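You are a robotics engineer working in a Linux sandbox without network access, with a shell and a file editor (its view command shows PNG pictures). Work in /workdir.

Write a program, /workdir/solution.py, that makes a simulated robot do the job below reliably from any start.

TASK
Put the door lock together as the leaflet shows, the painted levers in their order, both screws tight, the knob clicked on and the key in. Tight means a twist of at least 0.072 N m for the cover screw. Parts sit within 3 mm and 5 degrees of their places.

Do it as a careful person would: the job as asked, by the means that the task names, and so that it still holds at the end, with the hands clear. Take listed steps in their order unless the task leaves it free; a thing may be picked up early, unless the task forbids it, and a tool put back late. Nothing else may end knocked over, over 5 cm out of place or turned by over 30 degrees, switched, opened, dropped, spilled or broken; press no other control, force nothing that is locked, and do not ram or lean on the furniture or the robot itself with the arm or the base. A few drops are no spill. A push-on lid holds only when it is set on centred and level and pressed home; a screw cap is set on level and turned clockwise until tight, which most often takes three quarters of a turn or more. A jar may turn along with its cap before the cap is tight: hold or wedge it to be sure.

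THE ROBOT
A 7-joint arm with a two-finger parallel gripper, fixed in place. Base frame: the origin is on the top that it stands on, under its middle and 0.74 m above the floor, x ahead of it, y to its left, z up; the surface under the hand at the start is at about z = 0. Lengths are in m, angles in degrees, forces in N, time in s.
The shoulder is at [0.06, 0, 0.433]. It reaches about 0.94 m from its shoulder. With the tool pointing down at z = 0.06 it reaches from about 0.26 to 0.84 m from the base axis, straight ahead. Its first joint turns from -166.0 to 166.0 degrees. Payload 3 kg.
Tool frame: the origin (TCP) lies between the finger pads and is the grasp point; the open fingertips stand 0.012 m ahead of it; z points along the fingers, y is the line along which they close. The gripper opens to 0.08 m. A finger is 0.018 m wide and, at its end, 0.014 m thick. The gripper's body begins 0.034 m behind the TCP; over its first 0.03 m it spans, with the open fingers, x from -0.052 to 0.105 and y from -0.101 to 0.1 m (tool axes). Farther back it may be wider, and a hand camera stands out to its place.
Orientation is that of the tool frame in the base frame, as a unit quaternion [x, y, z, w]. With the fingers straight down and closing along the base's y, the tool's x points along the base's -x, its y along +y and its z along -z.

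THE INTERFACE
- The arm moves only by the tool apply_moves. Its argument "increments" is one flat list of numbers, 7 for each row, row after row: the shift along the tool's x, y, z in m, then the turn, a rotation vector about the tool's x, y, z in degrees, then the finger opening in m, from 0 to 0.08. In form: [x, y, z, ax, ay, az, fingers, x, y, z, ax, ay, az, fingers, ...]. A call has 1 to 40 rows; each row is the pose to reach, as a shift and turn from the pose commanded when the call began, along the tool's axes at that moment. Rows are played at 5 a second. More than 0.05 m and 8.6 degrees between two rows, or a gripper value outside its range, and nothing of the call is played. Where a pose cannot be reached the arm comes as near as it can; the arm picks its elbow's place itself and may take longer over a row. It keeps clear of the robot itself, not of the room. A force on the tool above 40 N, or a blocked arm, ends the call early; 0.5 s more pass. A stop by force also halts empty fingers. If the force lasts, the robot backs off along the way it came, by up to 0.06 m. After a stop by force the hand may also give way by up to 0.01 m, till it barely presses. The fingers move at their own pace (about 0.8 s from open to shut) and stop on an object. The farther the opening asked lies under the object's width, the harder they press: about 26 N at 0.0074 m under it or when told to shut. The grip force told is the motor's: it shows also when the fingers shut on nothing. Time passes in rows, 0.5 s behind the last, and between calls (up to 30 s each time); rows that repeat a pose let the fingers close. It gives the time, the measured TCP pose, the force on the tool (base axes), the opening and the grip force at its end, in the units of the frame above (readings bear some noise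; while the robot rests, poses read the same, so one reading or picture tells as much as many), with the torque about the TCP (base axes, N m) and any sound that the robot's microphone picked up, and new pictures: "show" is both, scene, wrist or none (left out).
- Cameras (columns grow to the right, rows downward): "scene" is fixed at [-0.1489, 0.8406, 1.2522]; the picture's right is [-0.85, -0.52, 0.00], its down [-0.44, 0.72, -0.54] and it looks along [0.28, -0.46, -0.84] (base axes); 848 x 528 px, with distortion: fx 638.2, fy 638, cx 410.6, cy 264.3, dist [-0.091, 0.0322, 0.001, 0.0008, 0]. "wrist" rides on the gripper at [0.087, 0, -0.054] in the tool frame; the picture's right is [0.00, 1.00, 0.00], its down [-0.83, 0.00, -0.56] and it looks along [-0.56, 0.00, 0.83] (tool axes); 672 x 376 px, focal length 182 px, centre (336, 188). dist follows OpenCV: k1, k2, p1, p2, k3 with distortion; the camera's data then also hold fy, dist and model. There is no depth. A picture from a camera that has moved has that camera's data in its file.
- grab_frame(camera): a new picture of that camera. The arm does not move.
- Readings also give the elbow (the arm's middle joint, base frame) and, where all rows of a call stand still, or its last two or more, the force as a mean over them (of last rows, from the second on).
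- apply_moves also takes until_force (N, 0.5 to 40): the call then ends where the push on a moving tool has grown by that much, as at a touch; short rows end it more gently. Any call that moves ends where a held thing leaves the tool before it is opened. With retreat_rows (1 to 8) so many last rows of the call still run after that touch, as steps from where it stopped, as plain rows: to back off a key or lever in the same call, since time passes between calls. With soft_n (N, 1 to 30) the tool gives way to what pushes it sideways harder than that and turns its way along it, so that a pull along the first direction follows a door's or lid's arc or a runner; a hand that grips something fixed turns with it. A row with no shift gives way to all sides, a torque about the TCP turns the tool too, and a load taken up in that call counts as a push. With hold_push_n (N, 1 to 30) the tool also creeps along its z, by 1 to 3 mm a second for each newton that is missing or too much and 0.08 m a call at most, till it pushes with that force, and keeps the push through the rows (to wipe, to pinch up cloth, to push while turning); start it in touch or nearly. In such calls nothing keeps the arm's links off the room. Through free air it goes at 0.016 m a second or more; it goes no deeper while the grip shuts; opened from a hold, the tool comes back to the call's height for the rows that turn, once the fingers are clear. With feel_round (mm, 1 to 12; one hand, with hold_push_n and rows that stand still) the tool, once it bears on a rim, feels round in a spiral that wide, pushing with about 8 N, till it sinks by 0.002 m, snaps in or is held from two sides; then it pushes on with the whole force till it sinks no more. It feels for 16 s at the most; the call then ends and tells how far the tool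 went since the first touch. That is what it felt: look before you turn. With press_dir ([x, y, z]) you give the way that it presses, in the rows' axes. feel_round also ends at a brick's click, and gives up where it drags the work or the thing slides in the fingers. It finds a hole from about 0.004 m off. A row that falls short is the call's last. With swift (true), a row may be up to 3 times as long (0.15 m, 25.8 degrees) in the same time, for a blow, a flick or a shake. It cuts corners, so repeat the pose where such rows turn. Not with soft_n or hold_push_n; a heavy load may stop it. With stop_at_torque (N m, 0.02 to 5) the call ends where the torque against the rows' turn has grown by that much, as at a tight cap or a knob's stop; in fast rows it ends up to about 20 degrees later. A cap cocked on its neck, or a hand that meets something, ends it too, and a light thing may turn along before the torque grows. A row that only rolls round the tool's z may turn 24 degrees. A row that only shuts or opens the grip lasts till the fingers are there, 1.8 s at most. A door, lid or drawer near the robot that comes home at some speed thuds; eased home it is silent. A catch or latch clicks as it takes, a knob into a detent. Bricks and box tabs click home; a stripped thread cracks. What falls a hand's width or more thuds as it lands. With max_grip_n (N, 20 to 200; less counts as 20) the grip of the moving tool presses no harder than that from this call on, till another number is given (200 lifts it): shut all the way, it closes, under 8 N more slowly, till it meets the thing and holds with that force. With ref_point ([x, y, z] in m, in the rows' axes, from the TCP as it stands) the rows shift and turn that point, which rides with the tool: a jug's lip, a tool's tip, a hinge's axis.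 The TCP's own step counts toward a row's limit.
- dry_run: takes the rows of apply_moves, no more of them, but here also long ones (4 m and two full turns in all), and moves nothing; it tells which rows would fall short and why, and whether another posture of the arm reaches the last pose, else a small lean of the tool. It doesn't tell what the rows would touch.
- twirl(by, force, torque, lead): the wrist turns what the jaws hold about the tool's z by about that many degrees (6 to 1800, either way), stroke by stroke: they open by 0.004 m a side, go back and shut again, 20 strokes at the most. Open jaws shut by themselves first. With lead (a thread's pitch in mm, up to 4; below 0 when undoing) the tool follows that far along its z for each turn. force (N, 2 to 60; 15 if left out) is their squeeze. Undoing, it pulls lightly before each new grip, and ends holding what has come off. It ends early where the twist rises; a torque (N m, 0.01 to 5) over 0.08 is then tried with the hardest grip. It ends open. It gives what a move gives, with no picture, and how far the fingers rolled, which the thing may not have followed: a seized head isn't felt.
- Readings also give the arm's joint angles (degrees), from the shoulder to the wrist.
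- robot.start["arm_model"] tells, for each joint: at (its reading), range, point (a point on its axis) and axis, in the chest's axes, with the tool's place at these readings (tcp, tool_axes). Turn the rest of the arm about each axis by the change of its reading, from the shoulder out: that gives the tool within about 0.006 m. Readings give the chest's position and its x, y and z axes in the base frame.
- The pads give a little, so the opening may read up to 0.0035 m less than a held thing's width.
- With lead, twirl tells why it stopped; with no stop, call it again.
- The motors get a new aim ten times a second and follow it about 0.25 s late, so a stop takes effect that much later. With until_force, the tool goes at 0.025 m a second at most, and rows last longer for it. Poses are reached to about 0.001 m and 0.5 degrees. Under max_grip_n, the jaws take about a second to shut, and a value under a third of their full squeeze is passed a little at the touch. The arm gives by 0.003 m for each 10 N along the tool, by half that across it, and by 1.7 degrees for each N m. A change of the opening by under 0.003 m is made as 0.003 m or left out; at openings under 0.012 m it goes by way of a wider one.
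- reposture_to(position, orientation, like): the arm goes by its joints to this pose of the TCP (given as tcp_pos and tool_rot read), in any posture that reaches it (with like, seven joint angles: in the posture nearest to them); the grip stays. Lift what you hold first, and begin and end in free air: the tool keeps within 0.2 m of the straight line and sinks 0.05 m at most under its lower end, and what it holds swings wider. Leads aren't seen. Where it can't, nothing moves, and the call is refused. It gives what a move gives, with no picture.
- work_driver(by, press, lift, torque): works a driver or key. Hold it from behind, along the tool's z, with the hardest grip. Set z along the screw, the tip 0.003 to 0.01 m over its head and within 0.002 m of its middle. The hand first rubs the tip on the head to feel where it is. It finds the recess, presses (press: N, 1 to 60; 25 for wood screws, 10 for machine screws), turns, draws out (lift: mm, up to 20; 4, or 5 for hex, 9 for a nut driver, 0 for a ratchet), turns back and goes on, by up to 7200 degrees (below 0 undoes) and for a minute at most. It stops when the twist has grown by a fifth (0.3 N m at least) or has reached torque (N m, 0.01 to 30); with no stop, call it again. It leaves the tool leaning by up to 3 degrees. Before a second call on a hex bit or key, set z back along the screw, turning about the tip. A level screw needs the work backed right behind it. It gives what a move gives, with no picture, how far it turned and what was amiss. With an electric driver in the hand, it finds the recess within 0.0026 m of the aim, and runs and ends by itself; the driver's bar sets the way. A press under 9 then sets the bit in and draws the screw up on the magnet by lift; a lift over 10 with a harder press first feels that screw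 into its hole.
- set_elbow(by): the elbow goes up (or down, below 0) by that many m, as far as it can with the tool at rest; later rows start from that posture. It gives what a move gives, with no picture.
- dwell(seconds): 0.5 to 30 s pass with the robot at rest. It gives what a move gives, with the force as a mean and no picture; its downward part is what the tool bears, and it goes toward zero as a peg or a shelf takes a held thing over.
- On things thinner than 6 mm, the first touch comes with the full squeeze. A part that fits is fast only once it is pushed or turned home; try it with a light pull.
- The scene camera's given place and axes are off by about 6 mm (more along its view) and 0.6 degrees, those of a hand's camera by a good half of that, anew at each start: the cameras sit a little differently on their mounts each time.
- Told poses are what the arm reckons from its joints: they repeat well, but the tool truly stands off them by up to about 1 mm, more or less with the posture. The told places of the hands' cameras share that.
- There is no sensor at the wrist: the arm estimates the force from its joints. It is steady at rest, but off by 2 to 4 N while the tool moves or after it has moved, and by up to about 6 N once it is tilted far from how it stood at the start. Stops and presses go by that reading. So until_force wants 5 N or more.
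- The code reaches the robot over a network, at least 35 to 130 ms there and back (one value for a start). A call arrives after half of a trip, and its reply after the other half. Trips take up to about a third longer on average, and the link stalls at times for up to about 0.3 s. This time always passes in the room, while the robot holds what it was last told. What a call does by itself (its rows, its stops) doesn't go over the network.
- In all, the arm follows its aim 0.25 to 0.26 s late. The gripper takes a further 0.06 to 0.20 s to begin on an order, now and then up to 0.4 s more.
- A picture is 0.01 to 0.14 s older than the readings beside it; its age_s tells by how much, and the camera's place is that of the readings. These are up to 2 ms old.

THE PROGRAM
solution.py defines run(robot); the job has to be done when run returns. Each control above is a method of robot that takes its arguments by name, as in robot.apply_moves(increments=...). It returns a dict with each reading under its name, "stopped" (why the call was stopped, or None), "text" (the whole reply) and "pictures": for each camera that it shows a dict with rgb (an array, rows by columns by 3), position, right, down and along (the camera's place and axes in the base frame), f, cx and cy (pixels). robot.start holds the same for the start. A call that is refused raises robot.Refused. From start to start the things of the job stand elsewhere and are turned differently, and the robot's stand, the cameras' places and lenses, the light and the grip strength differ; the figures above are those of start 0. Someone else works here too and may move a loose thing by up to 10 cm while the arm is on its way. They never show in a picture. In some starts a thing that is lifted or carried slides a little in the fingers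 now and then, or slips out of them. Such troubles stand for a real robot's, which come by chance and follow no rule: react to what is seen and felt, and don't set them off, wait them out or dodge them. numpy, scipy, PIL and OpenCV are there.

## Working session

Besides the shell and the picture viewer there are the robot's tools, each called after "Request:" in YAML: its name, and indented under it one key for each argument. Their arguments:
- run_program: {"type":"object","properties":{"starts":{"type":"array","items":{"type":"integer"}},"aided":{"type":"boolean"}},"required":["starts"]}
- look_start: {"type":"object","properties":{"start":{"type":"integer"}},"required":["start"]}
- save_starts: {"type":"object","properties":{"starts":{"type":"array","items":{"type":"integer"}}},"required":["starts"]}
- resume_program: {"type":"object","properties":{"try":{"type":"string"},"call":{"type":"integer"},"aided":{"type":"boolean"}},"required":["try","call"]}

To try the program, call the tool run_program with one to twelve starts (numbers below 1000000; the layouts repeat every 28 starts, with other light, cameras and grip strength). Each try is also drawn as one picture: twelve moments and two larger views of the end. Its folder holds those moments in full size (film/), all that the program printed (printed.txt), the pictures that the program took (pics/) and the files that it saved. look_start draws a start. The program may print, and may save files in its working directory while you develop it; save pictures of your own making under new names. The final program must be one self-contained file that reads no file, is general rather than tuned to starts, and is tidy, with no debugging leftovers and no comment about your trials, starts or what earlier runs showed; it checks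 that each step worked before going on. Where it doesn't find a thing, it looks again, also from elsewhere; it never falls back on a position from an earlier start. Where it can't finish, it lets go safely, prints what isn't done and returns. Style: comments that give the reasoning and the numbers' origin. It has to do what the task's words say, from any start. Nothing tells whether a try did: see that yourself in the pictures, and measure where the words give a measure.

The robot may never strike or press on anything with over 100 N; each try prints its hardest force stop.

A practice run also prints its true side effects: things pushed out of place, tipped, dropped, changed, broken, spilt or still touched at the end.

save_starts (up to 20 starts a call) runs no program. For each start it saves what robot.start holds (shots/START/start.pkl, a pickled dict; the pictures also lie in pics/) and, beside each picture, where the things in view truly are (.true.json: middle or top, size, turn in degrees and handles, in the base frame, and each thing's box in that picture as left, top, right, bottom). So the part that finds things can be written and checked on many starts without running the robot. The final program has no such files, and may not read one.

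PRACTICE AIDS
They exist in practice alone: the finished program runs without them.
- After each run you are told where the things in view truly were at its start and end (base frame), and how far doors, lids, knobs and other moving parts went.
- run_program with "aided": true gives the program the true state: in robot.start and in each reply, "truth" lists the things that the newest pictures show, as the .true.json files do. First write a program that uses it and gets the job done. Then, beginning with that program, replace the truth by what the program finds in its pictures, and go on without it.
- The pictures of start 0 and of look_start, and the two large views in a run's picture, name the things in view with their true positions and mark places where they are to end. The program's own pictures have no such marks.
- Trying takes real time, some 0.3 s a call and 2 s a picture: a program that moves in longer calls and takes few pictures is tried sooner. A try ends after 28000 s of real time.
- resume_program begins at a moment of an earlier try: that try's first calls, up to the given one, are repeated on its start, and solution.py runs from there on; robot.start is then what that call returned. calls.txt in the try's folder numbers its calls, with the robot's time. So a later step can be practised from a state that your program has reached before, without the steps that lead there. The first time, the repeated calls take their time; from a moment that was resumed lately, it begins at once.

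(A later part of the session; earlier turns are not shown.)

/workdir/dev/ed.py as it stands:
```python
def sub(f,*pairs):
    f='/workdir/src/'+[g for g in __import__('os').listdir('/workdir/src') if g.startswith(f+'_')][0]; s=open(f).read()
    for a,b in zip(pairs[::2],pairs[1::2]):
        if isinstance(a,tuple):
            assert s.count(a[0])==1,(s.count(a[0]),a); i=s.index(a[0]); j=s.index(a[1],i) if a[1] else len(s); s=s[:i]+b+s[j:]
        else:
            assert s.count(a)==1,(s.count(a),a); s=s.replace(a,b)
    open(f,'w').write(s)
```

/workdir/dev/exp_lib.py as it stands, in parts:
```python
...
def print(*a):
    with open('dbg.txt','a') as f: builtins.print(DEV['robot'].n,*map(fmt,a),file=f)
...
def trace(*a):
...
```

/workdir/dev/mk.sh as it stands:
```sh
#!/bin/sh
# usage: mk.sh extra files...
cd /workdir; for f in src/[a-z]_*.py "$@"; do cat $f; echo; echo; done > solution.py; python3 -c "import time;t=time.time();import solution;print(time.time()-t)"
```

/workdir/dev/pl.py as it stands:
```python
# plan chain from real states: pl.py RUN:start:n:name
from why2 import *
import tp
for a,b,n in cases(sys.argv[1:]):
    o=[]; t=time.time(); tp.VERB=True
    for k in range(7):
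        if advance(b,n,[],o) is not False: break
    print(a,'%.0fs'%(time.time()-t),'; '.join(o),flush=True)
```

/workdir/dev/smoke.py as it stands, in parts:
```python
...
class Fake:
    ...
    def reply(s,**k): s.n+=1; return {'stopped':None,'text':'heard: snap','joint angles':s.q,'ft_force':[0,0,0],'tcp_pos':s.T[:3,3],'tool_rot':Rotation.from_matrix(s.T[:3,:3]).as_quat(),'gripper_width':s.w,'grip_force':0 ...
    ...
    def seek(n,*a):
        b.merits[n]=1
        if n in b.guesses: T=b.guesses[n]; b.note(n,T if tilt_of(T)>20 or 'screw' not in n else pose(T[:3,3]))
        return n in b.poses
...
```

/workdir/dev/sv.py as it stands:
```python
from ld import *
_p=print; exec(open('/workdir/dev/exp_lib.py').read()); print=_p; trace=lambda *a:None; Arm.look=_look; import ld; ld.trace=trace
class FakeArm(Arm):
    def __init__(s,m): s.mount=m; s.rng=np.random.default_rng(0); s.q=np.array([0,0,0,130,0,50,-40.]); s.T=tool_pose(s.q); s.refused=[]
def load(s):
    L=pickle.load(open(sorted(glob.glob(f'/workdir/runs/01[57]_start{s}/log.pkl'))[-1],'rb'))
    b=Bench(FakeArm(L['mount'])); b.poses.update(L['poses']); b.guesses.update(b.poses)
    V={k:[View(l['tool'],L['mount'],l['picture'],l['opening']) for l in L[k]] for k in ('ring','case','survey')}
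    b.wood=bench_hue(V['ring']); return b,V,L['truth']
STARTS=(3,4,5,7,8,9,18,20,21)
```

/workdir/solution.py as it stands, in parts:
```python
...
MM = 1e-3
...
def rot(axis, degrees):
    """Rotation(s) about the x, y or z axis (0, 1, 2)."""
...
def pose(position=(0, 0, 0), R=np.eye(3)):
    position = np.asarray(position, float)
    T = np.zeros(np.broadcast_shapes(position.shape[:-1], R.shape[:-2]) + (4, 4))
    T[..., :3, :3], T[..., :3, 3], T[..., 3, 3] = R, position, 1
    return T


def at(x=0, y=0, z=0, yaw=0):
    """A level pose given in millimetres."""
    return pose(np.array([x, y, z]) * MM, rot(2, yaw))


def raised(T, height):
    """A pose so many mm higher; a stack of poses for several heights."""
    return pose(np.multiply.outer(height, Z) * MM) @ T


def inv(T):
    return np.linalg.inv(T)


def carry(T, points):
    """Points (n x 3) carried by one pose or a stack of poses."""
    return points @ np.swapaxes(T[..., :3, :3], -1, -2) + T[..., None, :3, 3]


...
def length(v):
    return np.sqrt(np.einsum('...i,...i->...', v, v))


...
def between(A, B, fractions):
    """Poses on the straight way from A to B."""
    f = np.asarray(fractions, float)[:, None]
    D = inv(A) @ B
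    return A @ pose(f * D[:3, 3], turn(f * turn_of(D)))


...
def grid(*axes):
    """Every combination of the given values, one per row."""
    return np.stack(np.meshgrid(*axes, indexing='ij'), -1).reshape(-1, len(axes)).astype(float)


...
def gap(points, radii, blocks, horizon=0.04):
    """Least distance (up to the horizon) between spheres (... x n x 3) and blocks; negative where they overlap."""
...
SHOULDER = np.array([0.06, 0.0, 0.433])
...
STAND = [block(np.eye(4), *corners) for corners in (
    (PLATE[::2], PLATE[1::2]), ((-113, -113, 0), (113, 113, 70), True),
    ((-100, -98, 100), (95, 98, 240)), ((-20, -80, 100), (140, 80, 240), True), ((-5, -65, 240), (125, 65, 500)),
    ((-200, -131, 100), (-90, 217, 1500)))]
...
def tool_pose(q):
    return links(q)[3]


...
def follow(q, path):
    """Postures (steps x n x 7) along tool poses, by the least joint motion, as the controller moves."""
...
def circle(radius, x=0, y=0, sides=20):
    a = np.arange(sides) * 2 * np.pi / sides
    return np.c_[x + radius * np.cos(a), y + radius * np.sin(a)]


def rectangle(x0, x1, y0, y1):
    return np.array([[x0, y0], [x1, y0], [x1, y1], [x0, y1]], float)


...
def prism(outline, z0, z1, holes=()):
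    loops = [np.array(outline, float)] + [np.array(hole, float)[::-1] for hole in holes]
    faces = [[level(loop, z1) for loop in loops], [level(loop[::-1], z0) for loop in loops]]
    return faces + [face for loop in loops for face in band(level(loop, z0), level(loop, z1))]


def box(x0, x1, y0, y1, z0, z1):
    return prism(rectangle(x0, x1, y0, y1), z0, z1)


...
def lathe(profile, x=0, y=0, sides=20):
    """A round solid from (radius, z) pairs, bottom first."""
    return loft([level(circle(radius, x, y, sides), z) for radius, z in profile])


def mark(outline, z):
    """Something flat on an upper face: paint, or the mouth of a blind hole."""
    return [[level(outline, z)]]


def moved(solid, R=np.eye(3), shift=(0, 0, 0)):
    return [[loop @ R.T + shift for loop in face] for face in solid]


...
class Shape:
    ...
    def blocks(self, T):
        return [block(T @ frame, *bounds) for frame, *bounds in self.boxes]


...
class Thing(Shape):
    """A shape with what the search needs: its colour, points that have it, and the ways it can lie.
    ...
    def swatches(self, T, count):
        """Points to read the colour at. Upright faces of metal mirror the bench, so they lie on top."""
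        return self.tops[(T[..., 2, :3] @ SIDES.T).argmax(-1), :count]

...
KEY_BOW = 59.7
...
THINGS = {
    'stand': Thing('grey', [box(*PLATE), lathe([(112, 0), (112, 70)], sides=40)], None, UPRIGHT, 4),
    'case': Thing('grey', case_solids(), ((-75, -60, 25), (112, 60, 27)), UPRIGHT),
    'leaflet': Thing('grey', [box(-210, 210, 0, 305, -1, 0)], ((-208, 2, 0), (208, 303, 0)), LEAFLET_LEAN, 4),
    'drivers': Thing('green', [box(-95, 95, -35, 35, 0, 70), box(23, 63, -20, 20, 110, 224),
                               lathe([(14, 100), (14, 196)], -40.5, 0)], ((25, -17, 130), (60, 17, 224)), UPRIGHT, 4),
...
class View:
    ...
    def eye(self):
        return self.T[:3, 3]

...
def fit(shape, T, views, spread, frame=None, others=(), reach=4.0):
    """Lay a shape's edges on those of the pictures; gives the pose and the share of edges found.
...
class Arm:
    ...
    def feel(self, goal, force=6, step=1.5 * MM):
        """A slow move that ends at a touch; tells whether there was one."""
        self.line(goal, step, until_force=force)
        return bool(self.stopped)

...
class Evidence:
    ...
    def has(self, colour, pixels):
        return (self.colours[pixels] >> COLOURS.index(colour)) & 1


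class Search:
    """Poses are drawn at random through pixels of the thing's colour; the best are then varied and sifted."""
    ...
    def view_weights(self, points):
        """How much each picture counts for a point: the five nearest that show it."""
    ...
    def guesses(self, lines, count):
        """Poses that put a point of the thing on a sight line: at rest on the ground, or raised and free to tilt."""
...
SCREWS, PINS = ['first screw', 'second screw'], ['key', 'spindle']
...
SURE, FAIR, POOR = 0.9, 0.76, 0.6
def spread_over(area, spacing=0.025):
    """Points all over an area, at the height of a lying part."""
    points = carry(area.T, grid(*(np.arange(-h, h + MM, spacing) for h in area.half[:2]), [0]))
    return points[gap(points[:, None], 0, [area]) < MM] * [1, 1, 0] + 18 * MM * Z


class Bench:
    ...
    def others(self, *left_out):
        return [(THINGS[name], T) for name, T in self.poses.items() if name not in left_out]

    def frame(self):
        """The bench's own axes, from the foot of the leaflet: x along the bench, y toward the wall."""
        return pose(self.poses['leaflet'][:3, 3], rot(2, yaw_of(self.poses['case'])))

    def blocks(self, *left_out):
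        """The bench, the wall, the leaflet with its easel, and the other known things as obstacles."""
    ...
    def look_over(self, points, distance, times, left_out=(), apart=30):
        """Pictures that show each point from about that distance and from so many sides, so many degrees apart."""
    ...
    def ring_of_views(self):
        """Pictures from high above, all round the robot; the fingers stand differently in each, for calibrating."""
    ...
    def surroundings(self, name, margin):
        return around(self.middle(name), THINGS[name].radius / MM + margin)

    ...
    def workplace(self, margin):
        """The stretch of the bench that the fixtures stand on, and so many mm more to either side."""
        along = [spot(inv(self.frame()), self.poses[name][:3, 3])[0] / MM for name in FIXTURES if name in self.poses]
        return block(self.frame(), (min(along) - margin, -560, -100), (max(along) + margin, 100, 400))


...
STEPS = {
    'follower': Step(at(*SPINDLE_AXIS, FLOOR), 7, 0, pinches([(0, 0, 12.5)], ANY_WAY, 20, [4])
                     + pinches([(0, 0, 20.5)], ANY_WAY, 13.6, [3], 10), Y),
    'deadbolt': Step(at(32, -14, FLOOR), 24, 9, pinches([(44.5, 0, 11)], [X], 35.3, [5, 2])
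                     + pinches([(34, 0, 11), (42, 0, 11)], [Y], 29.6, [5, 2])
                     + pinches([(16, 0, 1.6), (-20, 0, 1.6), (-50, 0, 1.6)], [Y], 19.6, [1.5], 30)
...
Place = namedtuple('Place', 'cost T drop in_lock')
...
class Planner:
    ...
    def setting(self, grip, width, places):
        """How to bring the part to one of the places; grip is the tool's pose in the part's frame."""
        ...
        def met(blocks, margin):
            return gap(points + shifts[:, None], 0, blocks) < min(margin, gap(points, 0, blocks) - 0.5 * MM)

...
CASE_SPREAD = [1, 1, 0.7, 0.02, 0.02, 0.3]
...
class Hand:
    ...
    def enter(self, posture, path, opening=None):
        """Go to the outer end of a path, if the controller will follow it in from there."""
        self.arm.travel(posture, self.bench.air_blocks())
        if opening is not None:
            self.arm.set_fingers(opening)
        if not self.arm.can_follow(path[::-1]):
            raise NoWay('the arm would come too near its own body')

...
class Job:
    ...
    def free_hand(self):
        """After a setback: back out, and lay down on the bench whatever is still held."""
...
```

```bash
cd /workdir/dev; cat > e1.py <<'EOF'
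from ed import sub
sub('a',"from collections import namedtuple\n",'''"""Puts the door lock together as the leaflet shows, with the hand camera and the sense of touch.

The things are found by laying their shapes on pictures taken from several sides. Each part in turn is
looked at anew, taken up, lowered into its seat by feel and looked at again. Where it cannot be grasped
as it lies, it is first slid into the open or laid down elsewhere, and so are parts that are in its way.
The screws are turned in by their heads until the twist asked for is passed.
"""

from collections import namedtuple
from contextlib import suppress
''')
sub('b',"            q = q + np.degrees(J @ np.linalg.solve(np.swapaxes(J, 1, 2) @ J + 1e-5 * np.eye(6), error[..., None]))[..., 0]\n",
"""            damped = np.swapaxes(J, 1, 2) @ J + 1e-5 * np.eye(6)
            q = q + np.degrees(J @ np.linalg.solve(damped, error[..., None]))[..., 0]
""",
"""        raised = [follow(""","""        lifted = [follow(""",
"route = [start, *raised, goal]","route = [start, *lifted, goal]",
"for q in raised)","for q in lifted)")
sub('c',"stance=None, spacing=1.5, spins=None, twins=(np.eye(3),), coils=()):","stance=None, spacing=1.5, spins=None, twins=(np.eye(3),),\n                 coils=()):")
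sub('d',"""    return Thing(colour, [prism(outline, 0, 2.4, [circle(4.1), rectangle(60, 68, -7.2, 7.2), rectangle(72, 80, -4.3, 4.3)]),
                          mark(rectangle(8, 56, -9.2, 11), 2.4)], ((9, -9, 2.4), (55, 9, 2.4)))
""","""    holes = [circle(4.1), rectangle(60, 68, -7.2, 7.2), rectangle(72, 80, -4.3, 4.3)]
    return Thing(colour, [prism(outline, 0, 2.4, holes), mark(rectangle(8, 56, -9.2, 11), 2.4)],
                 ((9, -9, 2.4), (55, 9, 2.4)))
""",
("    'key': Thing('steel'","    'spindle'"),"    'key': Thing('steel', key_solids()),\n",
"UPRIGHT, LEAFLET_LEAN =","""def key_solids():
    bow = prism(circle(13, 0, KEY_BOW), -2.2, 2.2, [circle(5.6, 0, 62.4)])
    return [moved(bow, rot(2, 90) @ rot(0, 90)), lathe([(2.9, 0), (2.9, 48)]), box(-1.3, 1.3, -12.8, -2, 5, 18.2)]


UPRIGHT, LEAFLET_LEAN =""")
sub('g',"""                score += 0.5 * (picture.has(thing.colour, pixels) * shown).sum(1) / (0.6 * shown.sum(1) + 0.4 * swatches)
""","""                coloured = (picture.has(thing.colour, pixels) * shown).sum(1)
                score += 0.5 * coloured / (0.6 * shown.sum(1) + 0.4 * swatches)
""",
"halo).T)[0]).mean() for picture in self.evidence]","halo).T)[0]).mean()\n                  for picture in self.evidence]",
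"\n           'cover': grid([-56","\n             'cover': grid([-56")
sub('h','''"""A standing key's bit is hidden in the keyhole or in the pin block's slot, but each takes it one way round only."""''',
'''"""A standing key's bit is hidden in the keyhole or the pin block's slot; each takes it one way round only."""''')
sub('j',"""        self.bench, self.arm, self.name, self.thing, self.reserved = bench, bench.arm, name, THINGS[name], list(reserved)
        self.T, self.blocks = bench.guesses[name], bench.blocks(name) + STAND
""","""        self.bench, self.arm, self.name, self.thing = bench, bench.arm, name, THINGS[name]
        self.T, self.blocks, self.reserved = bench.guesses[name], bench.blocks(name) + STAND, list(reserved)
""",
"""        step = STEPS[self.name]
        return [Place(0, T, step.drop, True) for T in self.bench.poses['case'] @ step.seat @ step.aside @ self.thing.twins]
""","""        step, case = STEPS[self.name], self.bench.poses['case']
        return [Place(0, T, step.drop, True) for T in case @ step.seat @ step.aside @ self.thing.twins]
""",
"# On one of its sides, the latch bolt offers no hold for rolling it over. It can be stood on its tail instead.","# On one side, the latch bolt offers no hold for rolling it over. It can be stood on its tail instead.",
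"""        barred = met(self.fixed[1:], 5 * MM) | (carry(inv(self.bench.frame()) @ pose(shifts), points)[..., 1].min(1) < -0.56)
""","""        near_edge = carry(inv(self.bench.frame()) @ pose(shifts), points)[..., 1].min(1) < -0.56
        barred = met(self.fixed[1:], 5 * MM) | near_edge
""",
"""        costs = 0.5 * trouble + 40 * length(shifts) + sum((25 if other in SCREWS else 12) * hits[other] for other in hits)
""","""        clearing = sum((25 if other in SCREWS else 12) * hits[other] for other in hits)
        costs = 0.5 * trouble + 40 * length(shifts) + clearing
""",
"if hits[other][i]]) for i in np.argsort(costs) if useful[i]]","if hits[other][i]])\n                for i in np.argsort(costs) if useful[i]]")
sub('k','''"""Bring the open fingers to the part. Gives the part's pose, as seen on the way, and the tool's that suits it."""''','''"""Bring the open fingers to the part. Gives its pose, as seen on the way, and the tool's that suits it."""''',
'''"""The opening reads up to 3.5 mm under a part's width. In a makeshift grasp the part may turn, and so get narrower."""''',
'''"""The opening reads up to 3.5 mm under a part's width; less still if the part turns in a makeshift grasp."""''',
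'''"""Slide a part along the bench. The cover, the heaviest, takes about 5 N; more means that it has met something."""''',
'''"""Slide a part along the bench. The cover, the heaviest, takes about 5 N; far more means an obstacle."""''',
'''"""The share of the held part's edges found. Those that run the way of a slide fit anyway, so they count for little."""''',
'''"""The share of the held part's edges found. Those that run the way of a slide fit anyway and count little."""''',
"""        try:
            self.enter(setting.posture, [raised(setting.place.T @ inv(self.hold), setting.drop), tool_pose(setting.posture)])
""","""        lowest = raised(setting.place.T @ inv(self.hold), setting.drop)
        try:
            self.enter(setting.posture, [lowest, tool_pose(setting.posture)])
""",
"# A part that keeps stopping short, well past the first rim, may have slid unseen. It is let go and looked at.","# A part that keeps stopping well past the first rim may have slid unseen. It is let go and looked at.",
"""        T, found = fit(thing, T, [view], spread, None, bench.others(name), 3)
        trace('held', name, found, T)""","""        T, _ = fit(thing, T, [view], spread, None, bench.others(name), 3)
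        trace('held', name, _, T)""",
"""        case, found = fit(THINGS['case'], case, [view], CASE_SPREAD, None, others, 3)
        trace('sight', found,""","""        case, _ = fit(THINGS['case'], case, [view], CASE_SPREAD, None, others, 3)
        trace('sight', _,""",
"""        arm.feel(between(tool, arm.aim, [0.15])[0], 8, 4 * MM) or arm.feel(raised(tool, -deeper))
""","""        if not arm.feel(between(tool, arm.aim, [0.15])[0], 8, 4 * MM):
            arm.feel(raised(tool, -deeper))
""")
sub('h',"""            if (Search(self, name).view_weights(carry(T, thing.swatches(T, 12))) > 0).mean(1).sum() > 1.5:
                self.seek(name, FAIR) or self.seek(name, 0.45, self.surroundings(name, 25))
""","""            shown = (Search(self, name).view_weights(carry(T, thing.swatches(T, 12))) > 0).mean(1).sum() > 1.5
            if shown and not self.seek(name, FAIR):
                self.seek(name, 0.45, self.surroundings(name, 25))
""")
sub('l',"PATIENCE = 5400","PATIENCE = 4500",
"""            known = 'case' in bench.poses and 'leaflet' in bench.poses
            views += bench.look_over(spread_over(bench.workplace(300), 0.06), 0.5, 2) if known else bench.ring_of_views()
""","""            if 'leaflet' in bench.poses:
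                views += bench.look_over(spread_over(bench.workplace(300), 0.06), 0.5, 2)
            else:
                views += bench.ring_of_views()
""",
"    def get_bearings(self):",'''    def report(self, text):
        print(f"{self.arm.reply['clock']:.0f} s: {text}.")

    def get_bearings(self):''',
"print(f'The {name} is in its seat, but may be a little off; the hand cannot get at it.')","self.report(f'the {name} is in its seat, but may be a little off; the hand cannot get at it')",
"print(f'While freeing the hand: {setback}.')","self.report(f'while freeing the hand, {setback}')",
"""            except Setback as setback:
                print(f'{name}: {setback}.')
""","""            except (Setback, ValueError) as setback:
                # A fit or a search that has too little to go on raises the latter; new pictures cure that too.
                self.report(f'with the {name}, {setback}')
""",
"        trace('FITTED', name)","        self.report(f'the {name} is in place')\n        trace('FITTED', name)",
"print(f'The {name} was seen in its seat, but may have left it since.')","self.report(f'the {name} was seen in its seat, but may have left it since')",
"                self.tight.append(screw)\n","                self.tight.append(screw)\n                self.report(f'the {screw} came tight after {self.turned[screw] / 360:.1f} turns')\n",
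"""        job.free_hand()
        left =""","""        with suppress(Setback):
            job.free_hand()
        left =""",
"""print(f'Stopped: {setback}. Not done: {", ".join(left)}.')""","""job.report(f'stopped, as {setback}. Not done: {", ".join(left) or "the last check"}')""",
"print('The lock is put together.')","job.report('the lock is put together')")
EOF
python3 e1.py
cat > fin.sh <<'EOF'
#!/bin/sh
cd /workdir; for f in src/[a-z]_*.py; do cat $f; echo; echo; done | grep -v '^ *trace(' | grep -v '# trace$' > /tmp/s.py
python3 - <<'E'
import ast,re,collections
s=open('/tmp/s.py').read().rstrip()+'\n'; open('/workdir/solution.py','w').write(s)
assert 'trace' not in s
t=ast.parse(s)
words=collections.Counter(n.id if isinstance(n,ast.Name) else n.attr for n in ast.walk(t) if isinstance(n,(ast.Name,ast.Attribute)) and isinstance(n.ctx,ast.Load))
for n in ast.walk(t):
    if isinstance(n,(ast.FunctionDef,ast.ClassDef)) and not words[n.name] and n.name not in('run','__init__'): print('unused def',n.name)
    if isinstance(n,ast.alias) and not words[n.asname or n.name]: print('unused import',n.name)
    if isinstance(n,ast.Attribute) and isinstance(n.ctx,ast.Store) and not words[n.attr]: print('unused attr',n.attr)
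    if isinstance(n,(ast.FunctionDef,ast.Module)):
        L={m.id for m in ast.walk(n) if isinstance(m,ast.Name) and isinstance(m.ctx,ast.Load)}
        S={m.id for m in ast.walk(n) if isinstance(m,ast.Name) and isinstance(m.ctx,ast.Store)}|({a.arg for a in n.args.args} if hasattr(n,'args') else set())
        if S-L-{'_','self'}: print('unused',getattr(n,'name','module'),S-L-{'_','self'})
import symtable,builtins
top=symtable.symtable(s,'s','exec'); G={x.get_name() for x in top.get_symbols() if x.is_assigned() or x.is_imported() or x.is_namespace()}
def go(tb):
    for x in tb.get_symbols():
        if x.is_global() and x.get_name() not in G and not hasattr(builtins,x.get_name()): print('undefined',x.get_name())
    for c in tb.get_children(): go(c)
go(top)
print('long',[(i+1,len(l)) for i,l in enumerate(s.splitlines()) if len(l)>120],'lines',s.count('\n'))
import solution
E
EOF
chmod +x fin.sh; ./mk.sh; (timeout -s INT 200 python3 smoke.py 3 2>&1 | tail -30 | cut -c1-200) & (timeout -s INT 150 python3 pl.py 025:133:1299:key 025:128:1119:key 2>&1 | cut -c1-300 | tail -8); wait; ./fin.sh
```

```text
1.4277303218841553
025:133:1299:key 1s key c57 w26+14 p-25/64
025:128:1119:key 2s park key c56 w4+14 p30/38 t90>90; key c42 w26+14 p52/-38
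48 s: the follower is in place.
103 s: the deadbolt is in place.
162 s: the red lever is in place.
217 s: the blue lever is in place.
276 s: the yellow lever is in place.
330 s: the green lever is in place.
384 s: the orange lever is in place.
426 s: the snib is in place.
474 s: the spring is in place.
530 s: the latch bolt is in place.
605 s: the cover is in place.
675 s: the first screw is in place.
803 s: the second screw is in place.
840 s: with the first screw, the first screw did not come tight.
877 s: with the first screw, the first screw did not come tight.
917 s: with the first screw, the first screw did not come tight.
no way on with the first screw
3 calls 750 pics 170 sim 917 cpu 25
unused attr cramped
undefined self
undefined side
undefined rng
undefined points
undefined _
long [] lines 2622
```

```bash
cd /workdir/dev; cat > e1.py <<'EOF'
from ed import sub
sub('j',"""        # Is something tall near enough to be in the way of the hand's body, and which way leads away from it?
""","""        # Tall things get in the way of the hand's body; "out" is the direction that leads away from them.
""",
"""        self.cramped = gap(over[None], 0, self.tall, 1) < 0.14 or length((over - SHOULDER)[:2]) > 0.73
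""","")
sub('l',"self.report(f'with the {name}, {setback}')","self.report(f'setback with the {name}: {setback}')",
"self.report(f'while freeing the hand, {setback}')","self.report(f'setback while freeing the hand: {setback}')")
EOF
python3 e1.py; grep -n cramped *.py ../src/*.py | cut -c1-100; ./mk.sh; timeout -s INT 200 python3 smoke.py 5 2>&1 | tail -5 | cut -c1-200; ./fin.sh; tail -32 ../solution.py; grep -n -i -E 'truth|open\(|pickle|debug|trial|earlier run|start [0-9]' ../solution.py
```

```text
e1.py:5:"""        self.cramped = gap(over[None], 0, self.tall, 1) < 0.14 or length((over - SHOULDER
1.1789507865905762
824 s: setback with the first screw: the first screw did not come tight.
866 s: setback with the first screw: the first screw did not come tight.
911 s: setback with the first screw: the first screw did not come tight.
no way on with the first screw
5 calls 746 pics 172 sim 912 cpu 11
undefined self
undefined side
undefined rng
undefined points
undefined _
long [] lines 2621
                    self.fit_part(name)
                except Setback:
                    self.report(f'the {name} was seen in its seat, but may have left it since')
                    bench.note(name, seated)
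                    bench.fitted.append(name)

    def assemble(self):
        self.get_bearings()
        for name in STEPS:
            if name == 'cover':
                self.look_again(['follower', LEVERS[-1], 'snib', 'spring', 'latch bolt'])
            self.fit_part(name)
            # The cover would turn along with a single screw, so both go in before either is tightened.
            for screw in SCREWS if name == SCREWS[-1] else ():
                self.persist(self.tighten, screw, 3)
                self.tight.append(screw)
                self.report(f'the {screw} came tight after {self.turned[screw] / 360:.1f} turns')
        self.look_again(['keep', 'key'])


def run(robot):
    job = Job(robot)
    try:
        job.assemble()
    except Exception as setback:  # Whatever has gone wrong, the hand must not be left holding a part.
        with suppress(Setback):
            job.free_hand()
        left = [f'fit the {name}' for name in STEPS if name not in job.bench.fitted]
        left += [f'tighten the {name}' for name in SCREWS if name not in job.tight]
        job.report(f'stopped, as {setback}. Not done: {", ".join(left) or "the last check"}')
    else:
        job.report('the lock is put together')
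```

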